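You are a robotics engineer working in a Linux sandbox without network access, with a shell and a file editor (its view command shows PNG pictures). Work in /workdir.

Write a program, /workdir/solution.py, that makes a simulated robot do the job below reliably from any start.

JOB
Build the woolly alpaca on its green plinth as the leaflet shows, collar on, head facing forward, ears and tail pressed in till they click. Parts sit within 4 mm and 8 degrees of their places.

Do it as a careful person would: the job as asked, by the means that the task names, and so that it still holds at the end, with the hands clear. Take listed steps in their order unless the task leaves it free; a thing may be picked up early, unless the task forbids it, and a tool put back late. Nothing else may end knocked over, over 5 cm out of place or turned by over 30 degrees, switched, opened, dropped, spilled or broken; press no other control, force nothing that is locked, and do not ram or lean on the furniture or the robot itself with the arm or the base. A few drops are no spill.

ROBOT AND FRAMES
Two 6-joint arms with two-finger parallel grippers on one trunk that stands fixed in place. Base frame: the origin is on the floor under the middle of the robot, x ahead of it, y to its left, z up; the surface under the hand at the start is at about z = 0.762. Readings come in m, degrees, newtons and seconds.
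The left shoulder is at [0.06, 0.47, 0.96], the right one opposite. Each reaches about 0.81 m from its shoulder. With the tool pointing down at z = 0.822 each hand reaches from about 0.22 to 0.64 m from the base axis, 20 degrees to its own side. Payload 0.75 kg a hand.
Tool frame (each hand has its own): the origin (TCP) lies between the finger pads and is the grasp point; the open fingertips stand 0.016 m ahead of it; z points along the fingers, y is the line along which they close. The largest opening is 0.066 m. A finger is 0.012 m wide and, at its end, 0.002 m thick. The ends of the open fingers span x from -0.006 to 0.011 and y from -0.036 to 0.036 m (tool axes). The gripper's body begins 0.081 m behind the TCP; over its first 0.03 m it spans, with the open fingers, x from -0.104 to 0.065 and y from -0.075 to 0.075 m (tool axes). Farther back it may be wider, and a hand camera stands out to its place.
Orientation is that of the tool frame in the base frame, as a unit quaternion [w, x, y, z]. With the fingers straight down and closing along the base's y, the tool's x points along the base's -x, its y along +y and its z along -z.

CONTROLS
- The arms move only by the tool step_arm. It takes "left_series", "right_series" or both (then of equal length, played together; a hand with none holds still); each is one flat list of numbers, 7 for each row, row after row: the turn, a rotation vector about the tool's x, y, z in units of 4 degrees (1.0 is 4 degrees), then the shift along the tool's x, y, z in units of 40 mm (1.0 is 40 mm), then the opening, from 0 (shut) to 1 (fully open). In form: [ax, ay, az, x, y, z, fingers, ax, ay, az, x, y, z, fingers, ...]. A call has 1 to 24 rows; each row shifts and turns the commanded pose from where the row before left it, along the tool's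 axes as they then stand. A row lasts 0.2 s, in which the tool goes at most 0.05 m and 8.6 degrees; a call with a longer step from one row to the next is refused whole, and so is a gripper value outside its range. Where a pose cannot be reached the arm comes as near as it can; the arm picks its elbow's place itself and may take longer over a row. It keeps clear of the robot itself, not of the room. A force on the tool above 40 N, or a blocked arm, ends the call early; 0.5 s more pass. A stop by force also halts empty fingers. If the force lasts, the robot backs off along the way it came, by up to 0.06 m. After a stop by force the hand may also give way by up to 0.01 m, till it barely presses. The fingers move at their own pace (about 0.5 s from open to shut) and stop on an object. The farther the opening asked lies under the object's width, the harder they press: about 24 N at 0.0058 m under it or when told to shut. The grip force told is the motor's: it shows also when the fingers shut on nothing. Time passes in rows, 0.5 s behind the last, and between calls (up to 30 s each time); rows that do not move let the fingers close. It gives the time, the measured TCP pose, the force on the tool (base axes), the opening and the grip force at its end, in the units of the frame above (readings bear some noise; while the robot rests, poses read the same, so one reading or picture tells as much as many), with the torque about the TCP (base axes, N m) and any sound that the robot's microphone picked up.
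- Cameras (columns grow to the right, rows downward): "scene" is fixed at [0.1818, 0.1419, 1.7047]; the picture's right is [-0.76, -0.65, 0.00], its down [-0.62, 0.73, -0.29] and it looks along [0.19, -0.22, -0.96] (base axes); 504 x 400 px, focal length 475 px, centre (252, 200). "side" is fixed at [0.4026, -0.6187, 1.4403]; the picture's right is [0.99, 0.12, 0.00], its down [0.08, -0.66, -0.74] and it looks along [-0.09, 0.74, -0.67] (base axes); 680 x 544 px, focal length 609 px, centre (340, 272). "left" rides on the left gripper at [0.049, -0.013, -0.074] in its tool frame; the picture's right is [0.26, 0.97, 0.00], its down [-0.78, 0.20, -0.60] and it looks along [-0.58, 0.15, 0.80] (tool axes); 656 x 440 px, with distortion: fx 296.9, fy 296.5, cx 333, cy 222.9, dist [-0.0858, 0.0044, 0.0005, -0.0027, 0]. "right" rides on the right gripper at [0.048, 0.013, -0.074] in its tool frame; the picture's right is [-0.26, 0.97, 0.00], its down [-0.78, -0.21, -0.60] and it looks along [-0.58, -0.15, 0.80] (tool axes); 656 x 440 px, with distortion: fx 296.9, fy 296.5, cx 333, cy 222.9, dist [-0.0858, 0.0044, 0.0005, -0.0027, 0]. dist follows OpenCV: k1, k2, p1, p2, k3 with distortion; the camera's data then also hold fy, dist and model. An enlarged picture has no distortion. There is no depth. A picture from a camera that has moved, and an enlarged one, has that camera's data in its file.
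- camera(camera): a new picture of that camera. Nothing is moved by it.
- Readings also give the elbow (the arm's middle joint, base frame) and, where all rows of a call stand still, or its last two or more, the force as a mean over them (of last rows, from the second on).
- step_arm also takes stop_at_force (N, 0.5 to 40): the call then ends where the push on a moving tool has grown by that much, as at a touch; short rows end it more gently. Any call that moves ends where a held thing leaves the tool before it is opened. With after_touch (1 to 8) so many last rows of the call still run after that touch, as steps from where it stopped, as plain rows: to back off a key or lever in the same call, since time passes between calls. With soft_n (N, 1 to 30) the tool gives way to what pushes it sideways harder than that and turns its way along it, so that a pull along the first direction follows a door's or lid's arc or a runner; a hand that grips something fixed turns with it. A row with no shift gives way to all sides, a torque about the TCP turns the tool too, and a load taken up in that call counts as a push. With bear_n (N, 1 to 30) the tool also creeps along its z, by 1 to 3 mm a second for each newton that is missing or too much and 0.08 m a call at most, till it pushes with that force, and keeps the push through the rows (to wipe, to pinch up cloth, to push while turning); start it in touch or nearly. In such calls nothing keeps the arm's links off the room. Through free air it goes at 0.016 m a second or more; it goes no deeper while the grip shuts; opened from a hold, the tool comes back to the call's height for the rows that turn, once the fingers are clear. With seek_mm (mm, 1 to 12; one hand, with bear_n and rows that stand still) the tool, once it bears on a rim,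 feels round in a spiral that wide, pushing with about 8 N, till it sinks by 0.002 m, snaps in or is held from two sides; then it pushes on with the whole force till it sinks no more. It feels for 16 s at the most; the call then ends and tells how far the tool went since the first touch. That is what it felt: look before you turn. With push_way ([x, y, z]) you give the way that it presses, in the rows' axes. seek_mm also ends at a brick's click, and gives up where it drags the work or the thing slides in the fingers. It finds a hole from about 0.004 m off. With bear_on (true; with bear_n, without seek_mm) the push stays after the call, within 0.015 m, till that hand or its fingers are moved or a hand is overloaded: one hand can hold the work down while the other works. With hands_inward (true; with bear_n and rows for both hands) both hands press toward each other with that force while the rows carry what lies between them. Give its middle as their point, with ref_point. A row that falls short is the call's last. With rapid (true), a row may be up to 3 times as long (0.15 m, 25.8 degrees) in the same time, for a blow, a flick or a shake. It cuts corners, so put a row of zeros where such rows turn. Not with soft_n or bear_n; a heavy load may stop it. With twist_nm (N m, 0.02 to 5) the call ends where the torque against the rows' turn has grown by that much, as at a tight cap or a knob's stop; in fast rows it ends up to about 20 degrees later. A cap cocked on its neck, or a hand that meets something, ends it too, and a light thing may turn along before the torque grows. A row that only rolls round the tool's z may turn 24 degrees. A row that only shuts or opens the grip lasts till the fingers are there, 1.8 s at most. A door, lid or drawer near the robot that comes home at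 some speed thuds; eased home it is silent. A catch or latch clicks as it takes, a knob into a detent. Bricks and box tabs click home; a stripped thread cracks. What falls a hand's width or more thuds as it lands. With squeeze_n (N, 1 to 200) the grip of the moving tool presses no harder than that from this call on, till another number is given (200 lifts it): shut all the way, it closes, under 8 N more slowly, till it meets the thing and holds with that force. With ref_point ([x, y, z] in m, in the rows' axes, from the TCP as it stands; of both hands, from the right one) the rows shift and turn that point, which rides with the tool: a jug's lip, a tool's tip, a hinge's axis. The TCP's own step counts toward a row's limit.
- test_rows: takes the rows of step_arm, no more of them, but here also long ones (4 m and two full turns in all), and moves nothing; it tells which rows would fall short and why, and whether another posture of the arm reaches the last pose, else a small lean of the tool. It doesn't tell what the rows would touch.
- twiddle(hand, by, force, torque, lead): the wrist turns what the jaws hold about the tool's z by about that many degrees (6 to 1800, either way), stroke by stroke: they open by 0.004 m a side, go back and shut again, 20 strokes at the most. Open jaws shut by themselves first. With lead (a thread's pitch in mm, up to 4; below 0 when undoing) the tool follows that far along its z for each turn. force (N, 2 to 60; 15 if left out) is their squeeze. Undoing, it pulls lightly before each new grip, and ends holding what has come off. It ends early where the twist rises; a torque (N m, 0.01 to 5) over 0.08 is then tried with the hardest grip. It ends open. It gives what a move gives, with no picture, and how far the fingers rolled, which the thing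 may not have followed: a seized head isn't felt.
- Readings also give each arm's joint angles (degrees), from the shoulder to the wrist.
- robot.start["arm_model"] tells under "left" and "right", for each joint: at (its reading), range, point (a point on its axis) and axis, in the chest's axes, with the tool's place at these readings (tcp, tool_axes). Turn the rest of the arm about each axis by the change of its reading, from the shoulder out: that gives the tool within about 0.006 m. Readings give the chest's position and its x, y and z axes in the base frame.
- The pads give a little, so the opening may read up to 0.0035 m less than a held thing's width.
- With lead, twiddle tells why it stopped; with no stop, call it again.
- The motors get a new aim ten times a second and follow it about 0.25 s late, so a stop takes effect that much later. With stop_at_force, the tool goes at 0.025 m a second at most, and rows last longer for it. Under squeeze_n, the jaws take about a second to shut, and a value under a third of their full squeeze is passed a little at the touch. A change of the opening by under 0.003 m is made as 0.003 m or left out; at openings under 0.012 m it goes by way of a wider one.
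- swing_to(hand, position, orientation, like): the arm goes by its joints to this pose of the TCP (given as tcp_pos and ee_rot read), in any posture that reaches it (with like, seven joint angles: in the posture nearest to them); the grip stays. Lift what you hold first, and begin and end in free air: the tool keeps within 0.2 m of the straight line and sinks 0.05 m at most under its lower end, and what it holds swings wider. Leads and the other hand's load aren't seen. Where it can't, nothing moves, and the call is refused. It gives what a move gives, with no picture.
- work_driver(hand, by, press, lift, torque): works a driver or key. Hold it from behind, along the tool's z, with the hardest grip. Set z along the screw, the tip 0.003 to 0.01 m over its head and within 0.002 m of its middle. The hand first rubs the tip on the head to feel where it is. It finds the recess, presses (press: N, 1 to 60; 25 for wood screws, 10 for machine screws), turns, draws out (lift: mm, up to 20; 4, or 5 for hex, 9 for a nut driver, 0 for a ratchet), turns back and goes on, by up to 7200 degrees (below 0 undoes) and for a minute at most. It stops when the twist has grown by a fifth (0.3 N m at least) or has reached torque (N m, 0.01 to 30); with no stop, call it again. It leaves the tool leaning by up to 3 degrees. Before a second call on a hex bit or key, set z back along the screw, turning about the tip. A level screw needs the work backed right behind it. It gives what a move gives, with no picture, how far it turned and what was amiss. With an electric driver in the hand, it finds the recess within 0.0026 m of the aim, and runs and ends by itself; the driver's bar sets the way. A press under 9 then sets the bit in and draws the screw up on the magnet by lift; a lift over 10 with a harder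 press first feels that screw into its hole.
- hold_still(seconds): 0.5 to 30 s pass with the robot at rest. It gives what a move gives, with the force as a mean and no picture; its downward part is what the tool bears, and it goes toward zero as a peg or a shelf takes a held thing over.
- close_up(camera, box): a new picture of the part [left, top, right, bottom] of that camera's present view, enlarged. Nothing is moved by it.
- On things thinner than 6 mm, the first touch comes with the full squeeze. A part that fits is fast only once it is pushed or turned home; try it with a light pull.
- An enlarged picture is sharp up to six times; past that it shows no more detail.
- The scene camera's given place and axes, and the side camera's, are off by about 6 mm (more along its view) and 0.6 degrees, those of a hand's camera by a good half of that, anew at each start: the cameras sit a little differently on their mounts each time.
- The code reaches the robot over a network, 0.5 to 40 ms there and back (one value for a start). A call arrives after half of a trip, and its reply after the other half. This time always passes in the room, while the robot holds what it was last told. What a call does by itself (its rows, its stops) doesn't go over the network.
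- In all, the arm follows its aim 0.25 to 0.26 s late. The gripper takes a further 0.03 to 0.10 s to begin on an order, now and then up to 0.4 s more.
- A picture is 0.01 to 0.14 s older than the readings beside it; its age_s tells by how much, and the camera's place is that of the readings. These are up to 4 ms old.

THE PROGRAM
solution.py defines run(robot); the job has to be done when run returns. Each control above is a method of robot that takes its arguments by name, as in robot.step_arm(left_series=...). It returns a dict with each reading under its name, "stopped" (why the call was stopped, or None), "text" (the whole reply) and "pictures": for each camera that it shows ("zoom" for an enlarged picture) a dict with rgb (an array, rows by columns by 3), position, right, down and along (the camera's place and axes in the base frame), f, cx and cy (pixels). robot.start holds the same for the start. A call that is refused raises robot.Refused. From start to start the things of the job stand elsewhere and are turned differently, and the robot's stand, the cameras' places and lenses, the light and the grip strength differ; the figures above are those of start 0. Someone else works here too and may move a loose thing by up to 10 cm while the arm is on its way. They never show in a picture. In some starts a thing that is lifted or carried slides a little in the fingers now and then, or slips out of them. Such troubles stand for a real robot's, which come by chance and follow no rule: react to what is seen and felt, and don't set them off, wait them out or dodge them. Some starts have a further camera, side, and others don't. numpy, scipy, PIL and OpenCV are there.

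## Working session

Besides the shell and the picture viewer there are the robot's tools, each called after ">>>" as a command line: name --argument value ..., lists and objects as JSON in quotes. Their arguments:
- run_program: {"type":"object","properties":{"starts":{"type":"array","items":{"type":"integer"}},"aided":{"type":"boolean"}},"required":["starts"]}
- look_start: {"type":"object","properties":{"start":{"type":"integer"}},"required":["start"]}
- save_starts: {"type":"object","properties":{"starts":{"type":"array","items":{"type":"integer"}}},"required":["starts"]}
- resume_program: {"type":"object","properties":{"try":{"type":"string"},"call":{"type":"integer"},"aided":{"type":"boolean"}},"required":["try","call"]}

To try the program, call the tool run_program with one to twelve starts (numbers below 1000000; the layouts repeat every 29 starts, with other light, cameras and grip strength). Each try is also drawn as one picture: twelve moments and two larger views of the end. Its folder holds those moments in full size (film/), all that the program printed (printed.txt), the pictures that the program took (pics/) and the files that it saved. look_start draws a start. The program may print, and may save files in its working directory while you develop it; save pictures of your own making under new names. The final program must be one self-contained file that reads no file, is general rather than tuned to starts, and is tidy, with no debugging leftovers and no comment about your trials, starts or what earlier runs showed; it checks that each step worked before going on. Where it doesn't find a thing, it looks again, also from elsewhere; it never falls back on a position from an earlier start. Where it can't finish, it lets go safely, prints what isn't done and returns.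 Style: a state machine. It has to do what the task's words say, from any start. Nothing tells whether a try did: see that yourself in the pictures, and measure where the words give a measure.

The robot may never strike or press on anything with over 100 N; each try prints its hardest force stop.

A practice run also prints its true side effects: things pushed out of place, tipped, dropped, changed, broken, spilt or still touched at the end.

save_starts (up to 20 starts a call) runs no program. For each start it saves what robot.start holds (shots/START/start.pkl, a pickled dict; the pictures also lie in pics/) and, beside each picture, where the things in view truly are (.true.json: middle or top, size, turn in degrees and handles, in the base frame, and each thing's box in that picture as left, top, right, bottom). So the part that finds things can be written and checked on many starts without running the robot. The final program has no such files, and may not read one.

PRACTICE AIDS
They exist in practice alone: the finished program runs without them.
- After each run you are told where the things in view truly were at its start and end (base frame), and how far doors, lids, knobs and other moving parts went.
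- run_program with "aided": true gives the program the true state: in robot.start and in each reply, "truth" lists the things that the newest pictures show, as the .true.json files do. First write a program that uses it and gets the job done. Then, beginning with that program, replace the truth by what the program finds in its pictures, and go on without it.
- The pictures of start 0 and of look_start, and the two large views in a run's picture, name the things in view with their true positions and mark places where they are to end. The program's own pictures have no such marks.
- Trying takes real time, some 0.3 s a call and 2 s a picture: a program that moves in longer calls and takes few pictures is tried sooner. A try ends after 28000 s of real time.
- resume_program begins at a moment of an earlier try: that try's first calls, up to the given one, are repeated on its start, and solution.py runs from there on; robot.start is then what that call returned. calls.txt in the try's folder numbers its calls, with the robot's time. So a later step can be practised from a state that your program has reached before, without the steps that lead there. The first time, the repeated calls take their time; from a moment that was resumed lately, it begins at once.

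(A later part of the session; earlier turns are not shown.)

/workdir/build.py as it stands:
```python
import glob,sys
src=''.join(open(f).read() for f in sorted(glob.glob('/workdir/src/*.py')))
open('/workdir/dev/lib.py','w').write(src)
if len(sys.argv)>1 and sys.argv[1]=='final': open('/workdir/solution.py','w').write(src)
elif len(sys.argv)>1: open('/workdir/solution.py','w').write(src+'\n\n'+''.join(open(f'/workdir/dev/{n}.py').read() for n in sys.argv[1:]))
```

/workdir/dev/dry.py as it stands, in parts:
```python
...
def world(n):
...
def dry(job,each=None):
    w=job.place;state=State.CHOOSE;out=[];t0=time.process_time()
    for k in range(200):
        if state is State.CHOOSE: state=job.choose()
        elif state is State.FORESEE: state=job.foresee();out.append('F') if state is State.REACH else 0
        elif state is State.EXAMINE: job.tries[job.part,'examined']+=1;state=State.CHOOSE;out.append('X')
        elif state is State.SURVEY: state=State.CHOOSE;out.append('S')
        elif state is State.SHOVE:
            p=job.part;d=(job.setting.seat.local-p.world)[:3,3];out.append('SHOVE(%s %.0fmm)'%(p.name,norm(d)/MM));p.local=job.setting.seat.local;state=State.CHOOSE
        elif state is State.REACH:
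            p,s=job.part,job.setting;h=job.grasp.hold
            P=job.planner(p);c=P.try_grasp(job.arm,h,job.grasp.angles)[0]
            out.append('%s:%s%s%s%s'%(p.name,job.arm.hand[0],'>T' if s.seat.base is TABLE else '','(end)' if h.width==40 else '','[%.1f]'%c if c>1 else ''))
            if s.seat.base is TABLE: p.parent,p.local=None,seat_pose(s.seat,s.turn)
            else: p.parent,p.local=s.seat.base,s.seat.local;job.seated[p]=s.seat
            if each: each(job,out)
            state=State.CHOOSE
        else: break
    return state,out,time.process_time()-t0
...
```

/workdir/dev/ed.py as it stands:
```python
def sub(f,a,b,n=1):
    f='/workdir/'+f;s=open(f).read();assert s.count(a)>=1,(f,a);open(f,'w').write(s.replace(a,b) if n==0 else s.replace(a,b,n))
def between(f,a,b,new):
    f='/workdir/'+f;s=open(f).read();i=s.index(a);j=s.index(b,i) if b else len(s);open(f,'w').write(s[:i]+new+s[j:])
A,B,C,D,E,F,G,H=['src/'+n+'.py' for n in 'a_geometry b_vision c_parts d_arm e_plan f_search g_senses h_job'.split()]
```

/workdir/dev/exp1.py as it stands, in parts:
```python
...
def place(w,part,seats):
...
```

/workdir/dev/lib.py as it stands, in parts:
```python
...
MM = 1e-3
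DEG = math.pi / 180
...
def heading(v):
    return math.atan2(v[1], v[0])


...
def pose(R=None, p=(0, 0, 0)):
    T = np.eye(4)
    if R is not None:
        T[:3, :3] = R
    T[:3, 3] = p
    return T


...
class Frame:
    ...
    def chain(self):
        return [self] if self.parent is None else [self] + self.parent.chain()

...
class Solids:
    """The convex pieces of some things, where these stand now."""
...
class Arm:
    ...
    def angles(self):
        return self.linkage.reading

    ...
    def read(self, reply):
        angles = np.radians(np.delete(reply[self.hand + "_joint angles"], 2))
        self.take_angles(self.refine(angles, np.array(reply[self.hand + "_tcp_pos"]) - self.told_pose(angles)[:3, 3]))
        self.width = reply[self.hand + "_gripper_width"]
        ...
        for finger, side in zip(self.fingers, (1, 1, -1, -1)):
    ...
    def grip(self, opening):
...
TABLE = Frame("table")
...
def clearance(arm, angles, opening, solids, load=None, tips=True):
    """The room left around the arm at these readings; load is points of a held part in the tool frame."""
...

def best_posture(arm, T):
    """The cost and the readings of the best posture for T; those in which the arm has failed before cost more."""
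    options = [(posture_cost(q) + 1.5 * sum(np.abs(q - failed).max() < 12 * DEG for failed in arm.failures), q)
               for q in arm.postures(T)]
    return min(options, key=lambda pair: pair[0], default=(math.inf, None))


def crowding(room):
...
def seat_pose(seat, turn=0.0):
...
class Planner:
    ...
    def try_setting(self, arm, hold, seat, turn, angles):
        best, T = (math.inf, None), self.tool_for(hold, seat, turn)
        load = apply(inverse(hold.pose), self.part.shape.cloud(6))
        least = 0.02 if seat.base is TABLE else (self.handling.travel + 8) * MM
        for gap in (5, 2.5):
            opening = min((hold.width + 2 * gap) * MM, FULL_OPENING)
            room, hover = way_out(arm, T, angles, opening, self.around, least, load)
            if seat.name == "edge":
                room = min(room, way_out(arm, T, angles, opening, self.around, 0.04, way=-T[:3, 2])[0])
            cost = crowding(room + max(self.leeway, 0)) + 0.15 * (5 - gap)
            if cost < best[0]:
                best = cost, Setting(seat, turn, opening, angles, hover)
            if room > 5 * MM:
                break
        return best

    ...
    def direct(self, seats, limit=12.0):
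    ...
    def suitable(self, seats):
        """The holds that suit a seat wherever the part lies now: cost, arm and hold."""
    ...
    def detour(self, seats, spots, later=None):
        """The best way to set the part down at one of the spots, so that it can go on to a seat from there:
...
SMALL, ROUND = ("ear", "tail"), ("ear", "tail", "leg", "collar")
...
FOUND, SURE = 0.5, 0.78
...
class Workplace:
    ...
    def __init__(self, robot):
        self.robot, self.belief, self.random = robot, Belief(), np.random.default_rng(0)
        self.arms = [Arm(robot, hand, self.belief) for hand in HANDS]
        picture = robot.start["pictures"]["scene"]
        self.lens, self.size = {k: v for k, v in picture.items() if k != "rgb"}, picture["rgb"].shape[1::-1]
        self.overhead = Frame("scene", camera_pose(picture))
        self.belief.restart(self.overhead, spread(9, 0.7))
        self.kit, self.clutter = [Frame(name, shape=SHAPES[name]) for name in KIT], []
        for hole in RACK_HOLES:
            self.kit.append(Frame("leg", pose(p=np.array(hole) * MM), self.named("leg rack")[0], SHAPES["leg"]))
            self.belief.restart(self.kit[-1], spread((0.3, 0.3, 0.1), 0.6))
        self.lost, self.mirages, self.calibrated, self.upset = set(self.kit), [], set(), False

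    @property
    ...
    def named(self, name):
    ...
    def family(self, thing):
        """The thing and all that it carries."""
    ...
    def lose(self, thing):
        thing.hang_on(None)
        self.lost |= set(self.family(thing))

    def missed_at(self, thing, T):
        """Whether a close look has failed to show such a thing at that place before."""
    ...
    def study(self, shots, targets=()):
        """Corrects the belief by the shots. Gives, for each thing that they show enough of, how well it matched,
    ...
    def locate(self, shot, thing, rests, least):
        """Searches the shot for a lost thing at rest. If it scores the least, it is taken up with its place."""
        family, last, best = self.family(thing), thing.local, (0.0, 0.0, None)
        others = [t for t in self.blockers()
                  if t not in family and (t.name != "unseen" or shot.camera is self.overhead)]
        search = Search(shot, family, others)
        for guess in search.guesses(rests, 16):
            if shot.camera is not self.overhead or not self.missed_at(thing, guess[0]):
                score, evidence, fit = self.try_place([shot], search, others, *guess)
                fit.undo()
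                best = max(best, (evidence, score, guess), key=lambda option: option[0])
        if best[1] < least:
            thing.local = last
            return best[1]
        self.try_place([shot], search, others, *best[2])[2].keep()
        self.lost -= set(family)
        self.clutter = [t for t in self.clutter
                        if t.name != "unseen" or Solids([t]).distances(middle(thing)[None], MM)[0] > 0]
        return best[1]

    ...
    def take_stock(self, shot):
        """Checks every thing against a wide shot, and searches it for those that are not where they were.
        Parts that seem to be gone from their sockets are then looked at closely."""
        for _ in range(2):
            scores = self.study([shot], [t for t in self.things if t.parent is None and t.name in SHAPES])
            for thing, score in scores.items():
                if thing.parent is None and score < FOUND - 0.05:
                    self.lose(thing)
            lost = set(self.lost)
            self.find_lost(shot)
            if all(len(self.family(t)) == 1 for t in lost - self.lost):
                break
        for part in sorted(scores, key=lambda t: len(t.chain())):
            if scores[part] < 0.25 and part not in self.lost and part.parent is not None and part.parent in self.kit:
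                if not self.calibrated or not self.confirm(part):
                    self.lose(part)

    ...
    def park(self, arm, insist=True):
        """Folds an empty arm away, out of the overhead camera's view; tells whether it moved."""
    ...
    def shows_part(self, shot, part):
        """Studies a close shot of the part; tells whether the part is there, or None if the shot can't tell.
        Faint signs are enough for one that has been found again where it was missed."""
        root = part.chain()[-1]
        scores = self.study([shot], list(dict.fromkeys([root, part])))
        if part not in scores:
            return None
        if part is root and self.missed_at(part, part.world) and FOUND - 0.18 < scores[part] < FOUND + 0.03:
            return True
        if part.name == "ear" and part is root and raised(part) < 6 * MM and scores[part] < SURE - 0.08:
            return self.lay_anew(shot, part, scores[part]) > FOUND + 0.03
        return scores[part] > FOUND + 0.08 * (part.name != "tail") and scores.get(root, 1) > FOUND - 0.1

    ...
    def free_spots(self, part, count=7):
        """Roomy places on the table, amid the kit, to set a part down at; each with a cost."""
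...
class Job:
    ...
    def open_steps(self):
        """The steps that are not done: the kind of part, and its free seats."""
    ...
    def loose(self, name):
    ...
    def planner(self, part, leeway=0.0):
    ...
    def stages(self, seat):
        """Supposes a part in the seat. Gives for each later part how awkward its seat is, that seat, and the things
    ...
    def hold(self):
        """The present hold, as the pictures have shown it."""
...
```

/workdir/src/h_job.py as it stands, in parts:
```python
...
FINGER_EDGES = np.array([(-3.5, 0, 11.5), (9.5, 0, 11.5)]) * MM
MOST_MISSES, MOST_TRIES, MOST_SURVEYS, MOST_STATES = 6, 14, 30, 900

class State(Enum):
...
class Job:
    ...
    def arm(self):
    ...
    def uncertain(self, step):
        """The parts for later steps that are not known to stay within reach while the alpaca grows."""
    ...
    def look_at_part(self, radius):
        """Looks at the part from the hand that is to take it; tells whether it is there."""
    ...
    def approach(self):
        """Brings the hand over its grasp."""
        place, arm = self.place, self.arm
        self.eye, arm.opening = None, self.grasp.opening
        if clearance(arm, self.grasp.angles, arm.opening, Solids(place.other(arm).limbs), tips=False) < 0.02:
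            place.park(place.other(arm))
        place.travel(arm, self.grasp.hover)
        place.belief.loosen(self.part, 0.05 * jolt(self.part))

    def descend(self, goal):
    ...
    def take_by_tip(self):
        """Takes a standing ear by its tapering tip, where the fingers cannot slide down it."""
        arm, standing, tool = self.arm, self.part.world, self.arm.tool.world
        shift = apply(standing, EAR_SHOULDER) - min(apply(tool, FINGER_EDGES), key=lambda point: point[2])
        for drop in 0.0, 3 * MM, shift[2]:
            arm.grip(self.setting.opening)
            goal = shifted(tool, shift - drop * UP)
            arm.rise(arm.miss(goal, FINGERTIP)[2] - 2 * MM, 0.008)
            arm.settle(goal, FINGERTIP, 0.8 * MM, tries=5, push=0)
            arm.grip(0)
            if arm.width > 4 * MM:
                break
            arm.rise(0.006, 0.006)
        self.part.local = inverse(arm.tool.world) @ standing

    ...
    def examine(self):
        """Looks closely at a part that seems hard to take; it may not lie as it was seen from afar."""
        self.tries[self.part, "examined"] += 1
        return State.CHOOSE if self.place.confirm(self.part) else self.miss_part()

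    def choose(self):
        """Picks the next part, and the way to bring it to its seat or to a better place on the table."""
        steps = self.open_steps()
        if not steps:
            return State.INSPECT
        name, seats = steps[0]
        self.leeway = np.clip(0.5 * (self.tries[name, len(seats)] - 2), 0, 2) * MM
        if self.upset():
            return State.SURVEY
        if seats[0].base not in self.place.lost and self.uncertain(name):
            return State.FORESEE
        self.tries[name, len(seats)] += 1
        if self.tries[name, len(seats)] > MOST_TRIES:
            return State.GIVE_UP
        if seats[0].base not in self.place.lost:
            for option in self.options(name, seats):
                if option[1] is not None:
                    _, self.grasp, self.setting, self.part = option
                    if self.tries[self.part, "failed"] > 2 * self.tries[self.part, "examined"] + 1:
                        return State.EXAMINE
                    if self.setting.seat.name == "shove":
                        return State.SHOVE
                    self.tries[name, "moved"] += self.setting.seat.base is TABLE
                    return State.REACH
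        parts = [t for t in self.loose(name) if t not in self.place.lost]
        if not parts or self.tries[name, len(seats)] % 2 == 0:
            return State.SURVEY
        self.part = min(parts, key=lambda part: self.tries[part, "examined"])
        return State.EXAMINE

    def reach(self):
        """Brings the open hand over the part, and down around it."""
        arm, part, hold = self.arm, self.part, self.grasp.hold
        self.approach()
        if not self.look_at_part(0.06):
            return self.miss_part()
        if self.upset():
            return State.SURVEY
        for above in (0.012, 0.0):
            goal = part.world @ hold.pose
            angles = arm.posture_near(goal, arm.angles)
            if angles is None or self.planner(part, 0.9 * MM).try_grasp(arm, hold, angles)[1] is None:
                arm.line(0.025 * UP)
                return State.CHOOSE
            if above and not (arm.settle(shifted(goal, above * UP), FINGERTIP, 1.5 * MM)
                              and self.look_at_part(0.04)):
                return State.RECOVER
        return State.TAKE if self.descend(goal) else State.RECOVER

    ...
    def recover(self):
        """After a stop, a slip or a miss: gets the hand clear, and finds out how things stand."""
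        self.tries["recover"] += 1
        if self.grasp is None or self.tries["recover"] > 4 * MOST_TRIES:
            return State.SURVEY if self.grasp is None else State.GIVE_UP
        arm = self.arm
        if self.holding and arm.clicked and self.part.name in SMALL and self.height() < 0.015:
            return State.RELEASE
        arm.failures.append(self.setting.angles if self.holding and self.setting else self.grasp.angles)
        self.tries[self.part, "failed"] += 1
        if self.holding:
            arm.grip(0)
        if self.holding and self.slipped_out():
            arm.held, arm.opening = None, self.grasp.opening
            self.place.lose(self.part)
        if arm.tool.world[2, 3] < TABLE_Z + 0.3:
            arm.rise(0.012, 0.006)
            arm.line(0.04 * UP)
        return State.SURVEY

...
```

```bash
cd /workdir; python3 - <<'E'
exec(open('dev/ed.py').read())
sub(G,"if scores[part] < 0.25 and part not in self.lost and part.parent is not None and part.parent in self.kit:","if scores[part] < FOUND - 0.1 and part not in self.lost and part.parent in self.kit:")
sub(G,"""        self.lost, self.mirages, self.calibrated, self.upset = set(self.kit), [], set(), False
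""","""        self.lost, self.glimpsed, self.mirages = set(self.kit), set(), []
        self.calibrated, self.upset = set(), False
""")
sub(G,"""        self.lost |= set(self.family(thing))
""","""        self.lost |= set(self.family(thing))
        self.glimpsed.discard(thing)
""")
sub(G,"""        self.lost -= set(family)
        self.clutter = [t for t in self.clutter""","""        self.lost -= set(family)
        if thing.name in SMALL and shot.camera is self.overhead and best[1] < SURE - 0.08:
            self.glimpsed.add(thing)
        self.clutter = [t for t in self.clutter""")
sub(G,"""        root = part.chain()[-1]
        scores = self.study([shot], list(dict.fromkeys([root, part])))
""","""        root = part.chain()[-1]
        self.glimpsed.discard(part)
        scores = self.study([shot], list(dict.fromkeys([root, part])))
""")
sub(H,"MOST_MISSES, MOST_TRIES, MOST_SURVEYS, MOST_STATES = 6, 14, 30, 900","MOST_MISSES, MOST_TRIES, MOST_SURVEYS, MOST_STATES = 6, 26, 45, 1200")
sub(H,'self.tries["recover"] > 4 * MOST_TRIES','self.tries["recover"] > 2 * MOST_TRIES')
sub(H,"""        self.tries[self.part, "examined"] += 1
        return State.CHOOSE if""","""        self.tries[self.part, "examined"] += 1
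        self.place.glimpsed.discard(self.part)
        return State.CHOOSE if""")
sub(H,'"""Looks closely at a part that seems hard to take; it may not lie as it was seen from afar."""','"""Looks closely at a part that was seen only faintly, or seems hard to take; it may not lie as it seemed."""')
sub(H,"""        if seats[0].base not in self.place.lost and self.uncertain(name):
""","""        for self.part in self.place.things:
            if self.part in self.place.glimpsed and self.part.name != name:
                return State.EXAMINE
        if seats[0].base not in self.place.lost and self.uncertain(name):
""")
sub(H,"""        place, arm = self.place, self.arm
        self.eye, arm.opening = None, self.grasp.opening
""","""        place, arm = self.place, self.arm
        if clearance(arm, arm.angles, 0, Solids(place.things), tips=False) < MM:
            place.park(arm)
        self.eye, arm.opening = None, self.grasp.opening
        if arm.opening == 0:
            arm.grip(0)
""")
sub(H,'"""Brings the hand over its grasp."""','"""Brings the hand over its grasp; its fingers move only once nothing is between them."""')
sub(H,"""        arm.grip(0)
        self.approach()
        if self.look_at_part(0.06) is False""","""        self.approach()
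        if self.look_at_part(0.06) is False""")
sub(E,"""            cost = crowding(room + max(self.leeway, 0)) + 0.15 * (5 - gap)
""","""            cost = crowding(room + max(self.leeway, 0)) + 0.15 * (5 - gap)
            if hover is not None and seat.base is not TABLE:
                cost += (max(30 - hover[2] / DEG, 0) / 3) ** 2
""")
E
grep -n "for self.part" -B6 -A8 src/h_job.py; cat dev/mc.py | head -70; ls shots | sort -n | tr '\n' ' '
```

```text
319-        if not steps:
320-            return State.INSPECT
321-        name, seats = steps[0]
322-        self.leeway = np.clip(0.5 * (self.tries[name, len(seats)] - 2), 0, 2) * MM
323-        if self.upset():
324-            return State.SURVEY
325:        for self.part in self.place.things:
326-            if self.part in self.place.glimpsed and self.part.name != name:
327-                return State.EXAMINE
328-        if seats[0].base not in self.place.lost and self.uncertain(name):
329-            return State.FORESEE
330-        self.tries[name, len(seats)] += 1
331-        if self.tries[name, len(seats)] > MOST_TRIES:
332-            return State.GIVE_UP
333-        if seats[0].base not in self.place.lost:
import sys,copy
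args=sys.argv[1:];sys.argv=sys.argv[:1]
exec(open('/workdir/dev/dry.py').read())
def save(job): return ({t:(t.parent,t.local) for t in job.place.kit},dict(job.seated),Counter(job.tries),dict(job.within_reach),job.part,job.grasp,job.setting)
def load(job,s):
    for t,(p,l) in s[0].items(): t.parent,t.local=p,l
    job.seated,job.tries,job.within_reach=dict(s[1]),Counter(s[2]),dict(s[3]);job.part,job.grasp,job.setting=s[4:]
class Stop(Exception): pass
for n in map(int,args):
    rng=np.random.default_rng(n);job,w=world(n);states=[]
    def each(job,out):
        if job.part in job.seated and job.part.name!='leg' or len(job.seated)==4: states.append(save(job))
    s,o,t=dry(job,each);print(n,s.name,' '.join(o),flush=True)
    for st in states[:-1]:
        load(job,st);name=job.open_steps()[0][0];part=job.loose(name)[0]
        if part.parent is not None: continue
        S=Solids([t for t in w.things if t is not part]+[STAND]);P=part.local
        for k in range(200):
            d=rot_z(rng.uniform(0,7))[:,0]*rng.uniform(.04,.1);part.local=shifted(P,d);m=middle(part)
            if S.distances(apply(part.world,part.shape.cloud(4)),.03).min()>.008 and .21<m[0]<.63 and -.22<m[1]<.33: break
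        cnt=len(job.seated);log=[]
        def each2(job,out):
            log[:]=out
            if part in job.seated: raise Stop
        t0=time.process_time()
        try: s,o,t=dry(job,each2);r=s.name
        except Stop: r='ok';o=log
        print('   ',n,name,(m/MM).round(),r,' '.join(o),'%.0fs'%(time.process_time()-t0),flush=True)
0 1 2 3 4 5 6 7 8 9 10 11 12 13 14 15 16 17 18 19 20 21 22 23 24 25 26 27 28 29 30 31 32 33 200 201 202 203 204 205 206 207 208 209 210 211 212 213 214 215 216 217 218 219 220 221 222 223 224 225 226 227 228 229 230 231 232 233 234 235 236 237 238 239 240 241 242 243 244 245 246 247 248 249 250 251 252 253 254 255 256 257 258 259 
```

```bash
cd /workdir; python3 - <<'E'
exec(open('dev/ed.py').read())
sub(H,"""        for self.part in self.place.things:
            if self.part in self.place.glimpsed and self.part.name != name:
                return State.EXAMINE
""","""        faint = [t for t in self.place.things if t in self.place.glimpsed and t.name != name]
        if faint:
            self.part = faint[0]
            return State.EXAMINE
""")
sub('dev/dry.py',"'[%.1f]'%c if c>1 else ''))","('[%.1f]'%c if c>1 else '')+('{%.0f}'%(s.hover[2]/DEG) if s.hover[2]<31*DEG else '')))")
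E
python3 build.py tools; head -12 dev/rs.py; (python3 dev/dry.py $(seq 0 14) > d1.txt 2>&1 &  python3 dev/dry.py $(seq 15 28) > d2.txt 2>&1; wait); cat d1.txt d2.txt
```

```text
exec(open('/workdir/dev/meas.py').read());exec(open('/workdir/dev/truth.py').read());import time
U=np.repeat([MM,DEG],3)
class R0:
    Refused=Exception
    def __init__(s,n): s.start=pickle.load(open(f'/workdir/shots/{n%29}/start.pkl','rb'))
def restore(run,start,n):
    d=pickle.load(open(f'/workdir/runs/{run:03d}_start{start}/ov/{n:04d}.pkl','rb'));job=Job(R0(start));w=job.place
    F={}
    for i in d['kit']: F[i]=[t for t in w.kit if t.name==d['frames'][i][0] and t not in F.values()][0]
    for a,arm in zip(d['arms'],w.arms):
        for k in ('tool','camera','linkage','shoulder'): F[a[k]]=getattr(arm,k)
    F[d['overhead']]=w.overhead
Still running in the background as job /tmp/bash_jobs.1000/a57b5611a0c0 (pid 13218).
```

```bash
cd /workdir; cat d1.txt d2.txt | sed 's/leg:. //g'
```

```text
0 INSPECT X F tail:r>T body:r tail:r neck:l collar:r head:l>T head:r ear:r ear:r 61s
1 INSPECT body:l tail:r[2.4] neck:l collar:l head:l ear:r ear:r 52s
2 INSPECT body:l tail:r neck:r collar:l head:r>T head:r ear:r[1.6] ear:l>T ear:l 51s
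missing leaflet
3 INSPECT body:l tail:l neck:l collar:l head:r>T head:r ear:r ear:r 45s
4 INSPECT body:l tail:r neck:r collar:r head:l ear:r ear:l 45s
missing leaflet
5 INSPECT body:r tail:r[1.7] neck:l collar:r head:r ear:r ear:l 39s
missing leaflet
6 INSPECT body:r tail:l neck:l collar:r head:r ear:r[1.7] ear:r>T[2.3] ear:l 66s
7 INSPECT body:r tail:r neck:r collar:r head:r ear:r ear:r 46s
missing leaflet
8 INSPECT X F head:l>T body:r tail:r neck:r collar:r head:r ear:r ear:r 53s
9 INSPECT body:l tail:r neck:r ear:r>T[1.1] collar:r head:r ear:r ear:l 59s
10 INSPECT body:l tail:r neck:r collar:r head:l>T head:r ear:r ear:r 52s
missing leaflet
11 INSPECT body:l[1.4] tail:r[1.0] neck:r collar:r head:r ear:l ear:r 42s
missing leaflet
12 INSPECT body:r tail:r neck:r collar:r head:r ear:l ear:r[1.3] 48s
13 INSPECT X F ear:r>T[1.3] body:r tail:l>T tail:l neck:r collar:l head:r ear:l ear:r 84s
14 INSPECT body:l tail:r[1.5] neck:l collar:l head:r>T head:l ear:r ear:l[1.4] 43s
missing leaflet
15 INSPECT X F head:l>T body:l tail:l neck:r collar:r head:l ear:r ear:l 75s
16 INSPECT X F head:r>T body:r tail:r neck:r collar:l head:l ear:r ear:r 61s
17 INSPECT body:r tail:r[2.4] neck:r collar:r head:l>T head:r ear:r ear:l 53s
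18 INSPECT X F collar:r>T body:l tail:r neck:l collar:r head:r ear:r ear:l 72s
19 INSPECT body:l tail:r neck:r collar:r head:r ear:r ear:r 37s
missing leaflet
20 INSPECT X F ear:l>T(end) body:l tail:r neck:r collar:l head:r>T head:l ear:l ear:r 60s
missing leaflet
21 INSPECT X F ear:l>T body:l tail:l neck:r collar:l head:l ear:r ear:r>T(end) ear:l 69s
22 INSPECT body:l tail:r[1.1] neck:l collar:l head:l ear:r ear:r 44s
23 INSPECT X F ear:l>T body:l tail:l neck:l collar:l head:l ear:l ear:r 63s
missing leaflet
24 INSPECT body:l tail:r neck:r collar:l head:r{27} ear:l ear:l 31s
25 INSPECT body:l tail:r[1.4] neck:r collar:r head:r ear:l ear:r[2.4] 61s
missing leaflet
26 INSPECT X F collar:l>T body:l tail:r neck:r collar:l head:l ear:l ear:r[1.5] 63s
missing leaflet
27 INSPECT body:l>T body:l tail:r neck:r collar:l head:l ear:r ear:r 40s
28 INSPECT X F ear:r>T body:l tail:r neck:r collar:r head:r{24} ear:r ear:r 77s
```

```bash
cd /workdir; cat > dev/t1.py <<'E'
import sys
args=sys.argv[1:];sys.argv=sys.argv[:1]
exec(open('/workdir/dev/dry.py').read())
class Stop(Exception): pass
for n in map(int,args):
    job,w=world(n)
    def each(job,out):
        if job.part.name=='leg' and len(job.seated)==4:
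            name,seats=job.open_steps()[0]
            for s in seats: print('dir',round(heading(seat_pose(s)[:3,0])/DEG),[(st[1].name,round(st[0],1)) for st in job.stages(s)])
        if job.part.name=='collar' and job.part in job.seated: raise Stop
    try: dry(job,each)
    except Stop: pass
    name,seats=job.open_steps()[0];p=job.loose(name)[0];P=job.planner(p)
    print(n,name,'body',heading(w.named('body')[0].world[:3,0])/DEG)
    print([(round(c,1),a.hand,round(math.acos(-h.pose[2,2])/DEG),round(h.pose[0,2],1)) for c,a,h in P.suitable(seats)])
    c,g,s=P.direct(seats,14);print('direct',c,g.arm.hand,np.degrees(s.angles).round(),np.degrees(s.hover).round(),math.acos(-g.hold.pose[2,2])/DEG)
    c,g,s=P.detour(seats,w.free_spots(p));print('detour',c,g and g.arm.hand)
E
python3 dev/t1.py 28 24
```

```text
dir -30 [('tail', np.float64(0.6)), ('neck', np.float64(0.3)), ('collar', np.float64(1.6)), ('head', np.float64(0.1)), ('ear', np.float64(0.3)), ('ear', np.float64(0.3))]
dir 150 [('tail', np.float64(0.9)), ('neck', np.float64(0.3)), ('collar', np.float64(1.6)), ('head', np.float64(0.1)), ('ear', np.float64(0.2)), ('ear', np.float64(0.2))]
28 head body -29.999999999999996
[(np.float64(5.1), 'left', 75, np.float64(1.0)), (np.float64(4.1), 'left', 60, np.float64(0.9)), (np.float64(2.4), 'left', 45, np.float64(0.7)), (np.float64(1.8), 'left', 30, np.float64(0.5)), (np.float64(1.1), 'left', 15, np.float64(0.3)), (np.float64(0.2), 'left', 15, np.float64(0.3)), (np.float64(0.1), 'left', 30, np.float64(0.5)), (np.float64(0.7), 'left', 45, np.float64(0.7)), (np.float64(2.6), 'left', 60, np.float64(0.9)), (np.float64(3.5), 'left', 75, np.float64(1.0)), (np.float64(5.7), 'right', 75, np.float64(1.0)), (np.float64(4.4), 'right', 60, np.float64(0.9)), (np.float64(6.2), 'right',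 45, np.float64(0.7)), (np.float64(3.2), 'right', 60, np.float64(0.9)), (np.float64(4.3), 'right', 75, np.float64(1.0))]
direct 6.4664894677639015 right [ 68.  55.  31. -45.  98.  93.] [ 68.  56.  24. -46. 102.  88.] 45.0
detour 2.3807416717369763 right
missing leaflet
dir -94 [('tail', np.float64(0.5)), ('neck', np.float64(0.4)), ('collar', np.float64(2.2)), ('head', np.float64(0.8)), ('ear', np.float64(0.7)), ('ear', np.float64(0.9))]
dir 86 [('tail', np.float64(0.5)), ('neck', np.float64(0.4)), ('collar', np.float64(2.1)), ('head', np.float64(0.5)), ('ear', np.float64(0.6)), ('ear', np.float64(0.8))]
24 head body 85.99999999999999
[(np.float64(7.5), 'left', 90, np.float64(-1.0)), (np.float64(5.6), 'left', 75, np.float64(-1.0)), (np.float64(3.7), 'left', 60, np.float64(-0.9)), (np.float64(2.4), 'left', 45, np.float64(-0.7)), (np.float64(2.0), 'left', 30, np.float64(-0.5)), (np.float64(0.5), 'left', 30, np.float64(-0.5)), (np.float64(0.8), 'left', 45, np.float64(-0.7)), (np.float64(2.2), 'left', 60, np.float64(-0.9)), (np.float64(4.2), 'left', 75, np.float64(-1.0)), (np.float64(5.8), 'left', 90, np.float64(-1.0)), (np.float64(5.7), 'right', 75, np.float64(1.0)), (np.float64(3.6), 'right', 60, np.float64(0.9)), (np.float64(2.0), 'right', 60, np.float64(0.9)), (np.float64(4.2), 'right', 75, np.float64(1.0))]
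direct 3.2072861727774105 right [ 39.  54.  36.  43.  57. -60.] [ 39.  56.  27.  41.  62. -54.] 52.5
detour 3.120264722807325 left
```

```bash
cd /workdir; python3 - <<'E'
exec(open('dev/ed.py').read())
sub(E,"cost += (max(30 - hover[2] / DEG, 0) / 3) ** 2","cost += stretch_cost(hover)")
sub(E,'''def best_posture(arm, T):''','''def stretch_cost(angles):
    """An arm that is almost straight moves too coarsely to fit a part."""
    return np.clip((33 - angles[2] / DEG) / 2.5, 0, 2.7) ** 2


def best_posture(arm, T):''')
E
python3 build.py tools; (python3 dev/dry.py 24 & python3 dev/dry.py 28; wait)
```

```text
missing leaflet
24 INSPECT leg:l leg:l leg:l leg:l body:l tail:r neck:r collar:l head:r[2.2] ear:l ear:l 48s
28 INSPECT X F ear:r>T leg:l leg:l leg:l leg:l body:l tail:r neck:r collar:r head:r>T head:l ear:r ear:r 123s
```

>>> run_program --starts '[136,144,149,150,151,152,153,169]'

```text
start 136: the program ran to its end; ended at 804 s after 642 calls; force stops 0; side effects: none; picture: runs/032_start136/film.png
truly, at the start (base frame, m): alpaca plinth middle [0.465, 0.047, 0.773], turned -90.0 degrees; alpaca leg middle [0.506, 0.218, 0.811], turned -72.0 degrees; alpaca leg middle [0.557, 0.235, 0.811], turned -72.0 degrees; alpaca leg middle [0.52, 0.173, 0.811], turned -72.0 degrees; alpaca leg middle [0.572, 0.189, 0.811], turned -72.0 degrees; alpaca body middle [0.389, 0.232, 0.786], turned -61.0 degrees; alpaca neck middle [0.575, -0.179, 0.803], turned 131.0 degrees; beaded collar middle [0.351, -0.128, 0.767], turned -177.0 degrees; alpaca head middle [0.39, -0.039, 0.778], turned -90.0 degrees; alpaca ear middle [0.383, -0.188, 0.768], turned -125.0 degrees; alpaca ear middle [0.466, -0.07, 0.768], turned 166.0 degrees; pompom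 tail middle [0.588, -0.117, 0.771], turned 30.0 degrees; paste tub lid middle [0.41, 0.802, 0.908], turned -90.0 degrees; paste tub middle [0.41, 0.802, 0.836], turned -90.0 degrees; folder middle [0.395, 0.551, 0.79], turned -85.0 degrees; folder middle [0.395, 0.529, 0.81], turned -88.0 degrees
truly, at the end (base frame, m): alpaca plinth middle [0.465, 0.048, 0.773], turned -90.0 degrees; alpaca leg middle [0.452, 0.088, 0.809], turned -87.0 degrees; alpaca leg middle [0.478, 0.088, 0.809], turned -120.0 degrees; alpaca leg middle [0.452, 0.008, 0.809], turned -44.0 degrees; alpaca leg middle [0.478, 0.008, 0.809], turned -60.0 degrees; alpaca body middle [0.465, 0.048, 0.86], turned 90.0 degrees; alpaca neck middle [0.465, 0.088, 0.91], turned 90.0 degrees; beaded collar middle [0.465, 0.088, 0.887], turned -164.0 degrees; alpaca head middle [0.465, 0.1, 0.954], turned 90.0 degrees; alpaca ear middle [0.456, 0.085, 0.98], turned -163.0 degrees; alpaca ear middle [0.475, 0.085, 0.98], turned 123.0 degrees; pompom tail middle [0.465, 0.002, 0.89], turned -95.0 degrees; folder middle [0.395, 0.529, 0.81], turned -88.0 degrees; folder middle [0.395, 0.533, 0.8], turned -93.0 degrees; folder middle [0.395, 0.551, 0.79], turned -85.0 degrees; folder middle [0.395, 0.541, 0.778], turned -92.0 degrees

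start 144: the program ran to its end; ended at 797 s after 668 calls; force stops 0; side effects: none; picture: runs/032_start144/film.png
truly, at the start (base frame, m): alpaca plinth middle [0.368, 0.014, 0.773], turned -30.0 degrees; alpaca leg middle [0.399, 0.196, 0.811], turned -85.0 degrees; alpaca leg middle [0.452, 0.201, 0.811], turned -85.0 degrees; alpaca leg middle [0.403, 0.148, 0.811], turned -85.0 degrees; alpaca leg middle [0.457, 0.153, 0.811], turned -85.0 degrees; alpaca body middle [0.312, 0.202, 0.786], turned 101.0 degrees; alpaca neck middle [0.462, -0.19, 0.803], turned -42.0 degrees; beaded collar middle [0.283, -0.229, 0.767], turned -155.0 degrees; alpaca head middle [0.279, -0.104, 0.778], turned 161.0 degrees; alpaca ear middle [0.498, -0.029, 0.768], turned 96.0 degrees; alpaca ear middle [0.353, -0.085, 0.768], turned 2.0 degrees; pompom tail middle [0.521, -0.144, 0.771], turned -125.0 degrees; parts rack middle [0.398, -0.212, 0.774], turned -62.0 degrees; leg rack middle [0.428, 0.175, 0.774], turned -85.0 degrees; woolly alpaca leaflet middle [0.703, -0.062, 0.895], turned -96.0 degrees; folder middle [0.345, 0.479, 0.81], turned -88.0 degrees
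truly, at the end (base frame, m): alpaca plinth middle [0.367, 0.015, 0.773], turned -30.0 degrees; alpaca leg middle [0.326, 0.024, 0.809], turned -106.0 degrees; alpaca leg middle [0.408, 0.006, 0.809], turned -42.0 degrees; alpaca leg middle [0.395, -0.016, 0.809], turned 59.0 degrees; alpaca leg middle [0.339, 0.047, 0.809], turned 138.0 degrees; alpaca body middle [0.367, 0.015, 0.86], turned -31.0 degrees; alpaca neck middle [0.402, -0.005, 0.91], turned 59.0 degrees; beaded collar middle [0.402, -0.005, 0.887], turned -77.0 degrees; alpaca head middle [0.412, -0.011, 0.954], turned -31.0 degrees; alpaca ear middle [0.404, 0.005, 0.98], turned -106.0 degrees; alpaca ear middle [0.394, -0.012, 0.98], turned -177.0 degrees; pompom tail middle [0.328, 0.039, 0.89], turned -127.0 degrees; folder middle [0.345, 0.479, 0.81], turned -88.0 degrees; folder middle [0.345, 0.483, 0.8], turned -93.0 degrees; folder middle [0.345, 0.501, 0.79], turned -85.0 degrees; folder middle [0.345, 0.491, 0.778], turned -92.0 degrees

start 149: the program ran to its end; ended at 613 s after 562 calls; force stops 0; side effects: none; picture: runs/032_start149/film.png
truly, at the start (base frame, m): alpaca plinth middle [0.422, 0.017, 0.773], turned 76.0 degrees; alpaca leg middle [0.363, 0.185, 0.811], turned -89.0 degrees; alpaca leg middle [0.417, 0.186, 0.811], turned -89.0 degrees; alpaca leg middle [0.364, 0.137, 0.811], turned -89.0 degrees; alpaca leg middle [0.418, 0.138, 0.811], turned -89.0 degrees; alpaca body middle [0.275, 0.139, 0.786], turned 105.0 degrees; alpaca neck middle [0.381, -0.103, 0.803], turned -170.0 degrees; beaded collar middle [0.532, -0.059, 0.767], turned -83.0 degrees; alpaca head middle [0.299, 0.005, 0.778], turned -88.0 degrees; alpaca ear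 middle [0.496, 0.14, 0.768], turned -161.0 degrees; alpaca ear middle [0.27, -0.214, 0.768], turned 90.0 degrees; pompom tail middle [0.291, -0.101, 0.771], turned -149.0 degrees; leg rack middle [0.391, 0.161, 0.774], turned -89.0 degrees; parts rack middle [0.415, -0.2, 0.774], turned -90.0 degrees; folder middle [0.345, 0.479, 0.81], turned -88.0 degrees; folder middle [0.345, 0.483, 0.8], turned -93.0 degrees
truly, at the end (base frame, m): alpaca plinth middle [0.422, 0.016, 0.773], turned 76.0 degrees; alpaca leg middle [0.419, 0.058, 0.809], turned -88.0 degrees; alpaca leg middle [0.4, -0.019, 0.809], turned 53.0 degrees; alpaca leg middle [0.425, -0.026, 0.809], turned -105.0 degrees; alpaca leg middle [0.445, 0.052, 0.809], turned -104.0 degrees; alpaca body middle [0.422, 0.017, 0.86], turned 76.0 degrees; alpaca neck middle [0.432, 0.055, 0.91], turned 76.0 degrees; beaded collar middle [0.432, 0.055, 0.887], turned -95.0 degrees; alpaca head middle [0.435, 0.067, 0.954], turned 76.0 degrees; alpaca ear middle [0.422, 0.055, 0.98], turned 113.0 degrees; alpaca ear middle [0.441, 0.05, 0.98], turned -134.0 degrees; pompom tail middle [0.411, -0.028, 0.89], turned -136.0 degrees; folder middle [0.345, 0.479, 0.81], turned -88.0 degrees; folder middle [0.345, 0.483, 0.8], turned -93.0 degrees; folder middle [0.345, 0.501, 0.79], turned -85.0 degrees; folder middle [0.345, 0.491, 0.778], turned -92.0 degrees

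start 150: the program ran to its end; ended at 714 s after 651 calls; force stops 0; side effects: none; picture: runs/032_start150/film.png
truly, at the start (base frame, m): alpaca plinth middle [0.474, -0.029, 0.773], turned 43.0 degrees; alpaca leg middle [0.374, 0.197, 0.811], turned -92.0 degrees; alpaca leg middle [0.428, 0.195, 0.811], turned -92.0 degrees; alpaca leg middle [0.372, 0.149, 0.811], turned -92.0 degrees; alpaca leg middle [0.426, 0.147, 0.811], turned -92.0 degrees; alpaca body middle [0.26, -0.07, 0.786], turned 93.0 degrees; alpaca neck middle [0.289, 0.024, 0.803], turned -89.0 degrees; beaded collar middle [0.356, -0.03, 0.767], turned -91.0 degrees; alpaca head middle [0.327, -0.106, 0.778], turned 103.0 degrees; alpaca ear middle [0.489, 0.15, 0.768], turned 66.0 degrees; alpaca ear middle [0.537, -0.159, 0.768], turned -174.0 degrees; pompom tail middle [0.359, -0.209, 0.771], turned -122.0 degrees; parts rack middle [0.43, -0.213, 0.774], turned -93.0 degrees; leg rack middle [0.4, 0.172, 0.774], turned -92.0 degrees; folder middle [0.345, 0.479, 0.81], turned -88.0 degrees; folder middle [0.345, 0.483, 0.8], turned -93.0 degrees
truly, at the end (base frame, m): alpaca plinth middle [0.475, -0.03, 0.773], turned 44.0 degrees; alpaca leg middle [0.437, -0.048, 0.809], turned 43.0 degrees; alpaca leg middle [0.455, -0.067, 0.809], turned 32.0 degrees; alpaca leg middle [0.513, -0.011, 0.809], turned -120.0 degrees; alpaca leg middle [0.495, 0.007, 0.809], turned 27.0 degrees; alpaca body middle [0.475, -0.03, 0.86], turned -136.0 degrees; alpaca neck middle [0.446, -0.058, 0.91], turned 43.0 degrees; beaded collar middle [0.447, -0.058, 0.887], turned -93.0 degrees; alpaca head middle [0.438, -0.065, 0.954], turned -138.0 degrees; alpaca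 ear middle [0.442, -0.048, 0.98], turned 128.0 degrees; alpaca ear middle [0.455, -0.062, 0.98], turned -133.0 degrees; pompom tail middle [0.508, 0.002, 0.89], turned -105.0 degrees; folder middle [0.345, 0.479, 0.81], turned -88.0 degrees; folder middle [0.345, 0.483, 0.8], turned -93.0 degrees; folder middle [0.345, 0.501, 0.79], turned -85.0 degrees; folder middle [0.345, 0.491, 0.778], turned -92.0 degrees

start 151: the program ran to its end; ended at 718 s after 577 calls; force stops 0; side effects: none; picture: runs/032_start151/film.png
truly, at the start (base frame, m): alpaca plinth middle [0.479, -0.081, 0.773], turned 0.0 degrees; alpaca leg middle [0.405, 0.153, 0.811], turned -76.0 degrees; alpaca leg middle [0.457, 0.166, 0.811], turned -76.0 degrees; alpaca leg middle [0.417, 0.106, 0.811], turned -76.0 degrees; alpaca leg middle [0.469, 0.12, 0.811], turned -76.0 degrees; alpaca body middle [0.292, 0.071, 0.786], turned -84.0 degrees; alpaca neck middle [0.339, -0.158, 0.803], turned -156.0 degrees; beaded collar middle [0.566, -0.174, 0.767], turned 51.0 degrees; alpaca head middle [0.276, -0.233, 0.778], turned 79.0 degrees; alpaca ear middle [0.4, -0.207, 0.768], turned 12.0 degrees; alpaca ear middle [0.465, -0.252, 0.768], turned 59.0 degrees; pompom tail middle [0.527, 0.009, 0.771], turned -24.0 degrees; parts rack middle [0.398, -0.265, 0.774], turned -92.0 degrees; leg rack middle [0.437, 0.136, 0.774], turned -76.0 degrees; folder middle [0.345, 0.429, 0.81], turned -88.0 degrees; folder middle [0.345, 0.433, 0.8], turned -93.0 degrees
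truly, at the end (base frame, m): alpaca plinth middle [0.479, -0.082, 0.773], turned 0.0 degrees; alpaca leg middle [0.44, -0.096, 0.809], turned 45.0 degrees; alpaca leg middle [0.519, -0.069, 0.809], turned 18.0 degrees; alpaca leg middle [0.519, -0.095, 0.809], turned -73.0 degrees; alpaca leg middle [0.439, -0.07, 0.809], turned 0.0 degrees; alpaca body middle [0.48, -0.083, 0.86], turned -180.0 degrees; alpaca neck middle [0.44, -0.083, 0.91], turned -179.0 degrees; beaded collar middle [0.44, -0.082, 0.887], turned 53.0 degrees; alpaca head middle [0.428, -0.083, 0.954], turned -179.0 degrees; alpaca ear middle [0.443, -0.073, 0.98], turned 73.0 degrees; alpaca ear middle [0.443, -0.092, 0.98], turned -153.0 degrees; pompom tail middle [0.526, -0.082, 0.89], turned 124.0 degrees; paste tub lid middle [0.36, 0.702, 0.908], turned -90.0 degrees; folder middle [0.345, 0.429, 0.81], turned -88.0 degrees; folder middle [0.345, 0.433, 0.8], turned -93.0 degrees; folder middle [0.345, 0.451, 0.79], turned -85.0 degrees

start 152: the program ran to its end; ended at 668 s after 572 calls; force stops 0; side effects: none; picture: runs/032_start152/film.png
truly, at the start (base frame, m): alpaca plinth middle [0.433, 0.013, 0.773], turned -91.0 degrees; alpaca leg middle [0.442, 0.235, 0.811], turned -120.0 degrees; alpaca leg middle [0.489, 0.208, 0.811], turned -120.0 degrees; alpaca leg middle [0.418, 0.193, 0.811], turned -120.0 degrees; alpaca leg middle [0.465, 0.166, 0.811], turned -120.0 degrees; alpaca body middle [0.281, 0.087, 0.786], turned -114.0 degrees; alpaca neck middle [0.508, -0.036, 0.803], turned -100.0 degrees; beaded collar middle [0.5, -0.115, 0.767], turned -9.0 degrees; alpaca head middle [0.345, -0.064, 0.778], turned 172.0 degrees; alpaca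 ear middle [0.327, -0.146, 0.768], turned 45.0 degrees; alpaca ear middle [0.328, -0.239, 0.768], turned -143.0 degrees; pompom tail middle [0.345, -0.195, 0.776], turned -168.0 degrees; parts rack middle [0.415, -0.2, 0.774], turned -90.0 degrees; leg rack middle [0.453, 0.2, 0.774], turned -120.0 degrees
truly, at the end (base frame, m): alpaca plinth middle [0.433, 0.013, 0.773], turned -90.0 degrees; alpaca leg middle [0.447, 0.053, 0.809], turned -131.0 degrees; alpaca leg middle [0.446, -0.027, 0.809], turned -30.0 degrees; alpaca leg middle [0.421, 0.053, 0.809], turned 15.0 degrees; alpaca leg middle [0.42, -0.027, 0.809], turned 17.0 degrees; alpaca body middle [0.433, 0.013, 0.86], turned 89.0 degrees; alpaca neck middle [0.433, 0.053, 0.91], turned 180.0 degrees; beaded collar middle [0.433, 0.054, 0.887], turned -25.0 degrees; alpaca head middle [0.433, 0.065, 0.954], turned 91.0 degrees; alpaca ear middle [0.424, 0.05, 0.98], turned -137.0 degrees; alpaca ear middle [0.443, 0.05, 0.98], turned -140.0 degrees; pompom tail middle [0.433, -0.033, 0.89], turned -147.0 degrees; folder middle [0.345, 0.479, 0.81], turned -88.0 degrees; folder middle [0.345, 0.483, 0.8], turned -93.0 degrees; folder middle [0.345, 0.501, 0.79], turned -85.0 degrees; folder middle [0.345, 0.491, 0.778], turned -92.0 degrees

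start 153: the program ran to its end; ended at 676 s after 561 calls; force stops 0; side effects: none; picture: runs/032_start153/film.png
truly, at the start (base frame, m): alpaca plinth middle [0.491, -0.076, 0.773], turned -87.0 degrees; alpaca leg middle [0.372, 0.163, 0.811], turned -96.0 degrees; alpaca leg middle [0.425, 0.158, 0.811], turned -96.0 degrees; alpaca leg middle [0.367, 0.115, 0.811], turned -96.0 degrees; alpaca leg middle [0.421, 0.11, 0.811], turned -96.0 degrees; alpaca body middle [0.358, -0.026, 0.786], turned -102.0 degrees; alpaca neck middle [0.413, -0.13, 0.803], turned -16.0 degrees; beaded collar middle [0.619, -0.221, 0.767], turned -90.0 degrees; alpaca head middle [0.596, -0.028, 0.778], turned -36.0 degrees; alpaca ear middle [0.547, -0.206, 0.768], turned -41.0 degrees; alpaca ear middle [0.307, -0.257, 0.768], turned -152.0 degrees; pompom tail middle [0.343, -0.274, 0.771], turned -92.0 degrees; leg rack middle [0.396, 0.136, 0.774], turned -96.0 degrees; parts rack middle [0.465, -0.25, 0.774], turned -90.0 degrees; folder middle [0.395, 0.429, 0.81], turned -88.0 degrees; folder middle [0.395, 0.433, 0.8], turned -93.0 degrees
truly, at the end (base frame, m): alpaca plinth middle [0.491, -0.076, 0.773], turned -88.0 degrees; alpaca leg middle [0.502, -0.036, 0.809], turned 32.0 degrees; alpaca leg middle [0.476, -0.037, 0.809], turned 49.0 degrees; alpaca leg middle [0.505, -0.116, 0.809], turned -132.0 degrees; alpaca leg middle [0.479, -0.117, 0.809], turned -132.0 degrees; alpaca body middle [0.49, -0.076, 0.86], turned -87.0 degrees; alpaca neck middle [0.492, -0.116, 0.91], turned 3.0 degrees; beaded collar middle [0.493, -0.117, 0.887], turned -58.0 degrees; alpaca head middle [0.493, -0.128, 0.954], turned -86.0 degrees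; alpaca ear middle [0.501, -0.113, 0.98], turned -146.0 degrees; alpaca ear middle [0.483, -0.114, 0.98], turned -118.0 degrees; pompom tail middle [0.488, -0.03, 0.89], turned -130.0 degrees; folder middle [0.395, 0.429, 0.81], turned -88.0 degrees; folder middle [0.395, 0.433, 0.8], turned -93.0 degrees; folder middle [0.395, 0.451, 0.79], turned -85.0 degrees; folder middle [0.395, 0.441, 0.778], turned -92.0 degrees

start 169: the program ran to its end; ended at 844 s after 832 calls; force stops 0; side effects: none; picture: runs/032_start169/film.png
truly, at the start (base frame, m): alpaca plinth middle [0.516, 0.017, 0.773], turned -94.0 degrees; alpaca leg middle [0.492, 0.249, 0.811], turned -75.0 degrees; alpaca leg middle [0.544, 0.264, 0.811], turned -75.0 degrees; alpaca leg middle [0.505, 0.203, 0.811], turned -75.0 degrees; alpaca leg middle [0.557, 0.217, 0.811], turned -75.0 degrees; alpaca body middle [0.382, 0.25, 0.786], turned 95.0 degrees; alpaca neck middle [0.291, -0.124, 0.803], turned 103.0 degrees; beaded collar middle [0.352, -0.14, 0.767], turned -98.0 degrees; alpaca head middle [0.406, 0.007, 0.778], turned -2.0 degrees; alpaca ear middle [0.352, 0.061, 0.768], turned -90.0 degrees; alpaca ear middle [0.587, 0.105, 0.768], turned 93.0 degrees; pompom tail middle [0.356, -0.089, 0.771], turned -141.0 degrees; parts rack middle [0.465, -0.15, 0.774], turned -90.0 degrees; leg rack middle [0.525, 0.233, 0.774], turned -75.0 degrees; folder middle [0.395, 0.529, 0.81], turned -88.0 degrees
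truly, at the end (base frame, m): alpaca plinth middle [0.516, 0.018, 0.773], turned -94.0 degrees; alpaca leg middle [0.5, -0.021, 0.809], turned 162.0 degrees; alpaca leg middle [0.531, 0.057, 0.809], turned -107.0 degrees; alpaca leg middle [0.526, -0.023, 0.809], turned 164.0 degrees; alpaca leg middle [0.505, 0.059, 0.809], turned -78.0 degrees; alpaca body middle [0.516, 0.018, 0.86], turned -94.0 degrees; alpaca neck middle [0.513, -0.022, 0.91], turned 85.0 degrees; beaded collar middle [0.513, -0.022, 0.888], turned 109.0 degrees; alpaca head middle [0.512, -0.034, 0.954], turned -95.0 degrees; alpaca ear middle [0.504, -0.018, 0.98], turned 139.0 degrees; alpaca ear middle [0.616, 0.032, 0.768], turned -138.0 degrees; pompom tail middle [0.519, 0.064, 0.89], turned -166.0 degrees; folder middle [0.395, 0.529, 0.81], turned -88.0 degrees; folder middle [0.395, 0.533, 0.8], turned -93.0 degrees; folder middle [0.395, 0.551, 0.79], turned -85.0 degrees; folder middle [0.395, 0.541, 0.778], turned -92.0 degrees
Not done: ear
```

```bash
cd /workdir; cp -r src old/src_032; bash dev/s.sh 032
```

```text
032_start136 SURV44 |57 earL>T |61 earR>T |94 legL ok |135 legL ok |191 legL ok |229 legL ok |273 bodyL ok |311 tailR snap ok |362 neckR ok |404 collarL ok |455 headR>T |487 headL ok |522 earL snap ok |573 earR snap ok INSP635 END642 w1346 c219
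032_start144 |45 earR>T |81 legL ok |124 legL okm1 |194 legL ok |230 legL ok |277 bodyL ok |316 tailR snap okm1 |368 neckR ok |410 collarR ok SURV457 |472 headL>T |511 headL ok |545 earR snap ok |599 earR snap ok INSP661 END668 w1388 c246
032_start149 |49 legR ok |89 legL ok |145 legR ok |193 legL ok |236 bodyL ok |275 tailR snap ok |319 neckR ok |363 collarR ok |412 headL ok |451 earR snap ok |496 earL snap ok INSP556 END562 w1087 c140
032_start150 |43 legL ok |86 legR ok |136 legL ok |187 legL ok |239 bodyR ok |279 tailR>T |314 tailR snap ok |370 neckL ok |414 collarR ok |464 headR okm1 |530 earR snap ok |587 earL snap ok INSP645 END651 w1205 c152
032_start151 |43 legR ok |82 legL ok |127 legL ok |171 legL ok |219 bodyR ok |264 tailL snap ok |310 neckL ok |362 collarR ok |405 headR ok |437 earR snap ok |486 earR>T |519 earL snap ok INSP571 END577 w1236 c207
032_start152 no-ear |55 legL ok |103 legL ok |148 legL ok |191 legL ok |236 bodyL ok |272 tailR SURV274 no-tail |290 tailR snap ok |338 neckR ok |375 collarR ok |422 headL ok |460 earR snap ok |513 earR snap ok INSP565 END572 w1149 c161
032_start153 |45 headL>T |75 legR ok |121 legR ok |160 legL ok |203 legL ok |243 bodyR ok |285 tailR snap ok |328 neckR ok |373 collarR ok |417 headR ok |452 earR snap ok |506 earR snap ok INSP555 END561 w1152 c176
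032_start169 |42 legL ok |94 legL ok |141 legL ok |182 legL ok |230 bodyL ok |267 tailR snap ok |318 neckL ok |360 collarR ok |410 headL okm1 |466 earL snap okm1 |526 earL SURV528 SURV544 HALTED something is in the way RECO568 SURV572 SURV605 RECO638 SURV642 SURV677 SURV692 SURV706 SURV720 SURV734 SURV748 SURV762 SURV776 SURV790 SURV804 SURV818 GIVE832 END832 w1443 c280
Not done: ear
```

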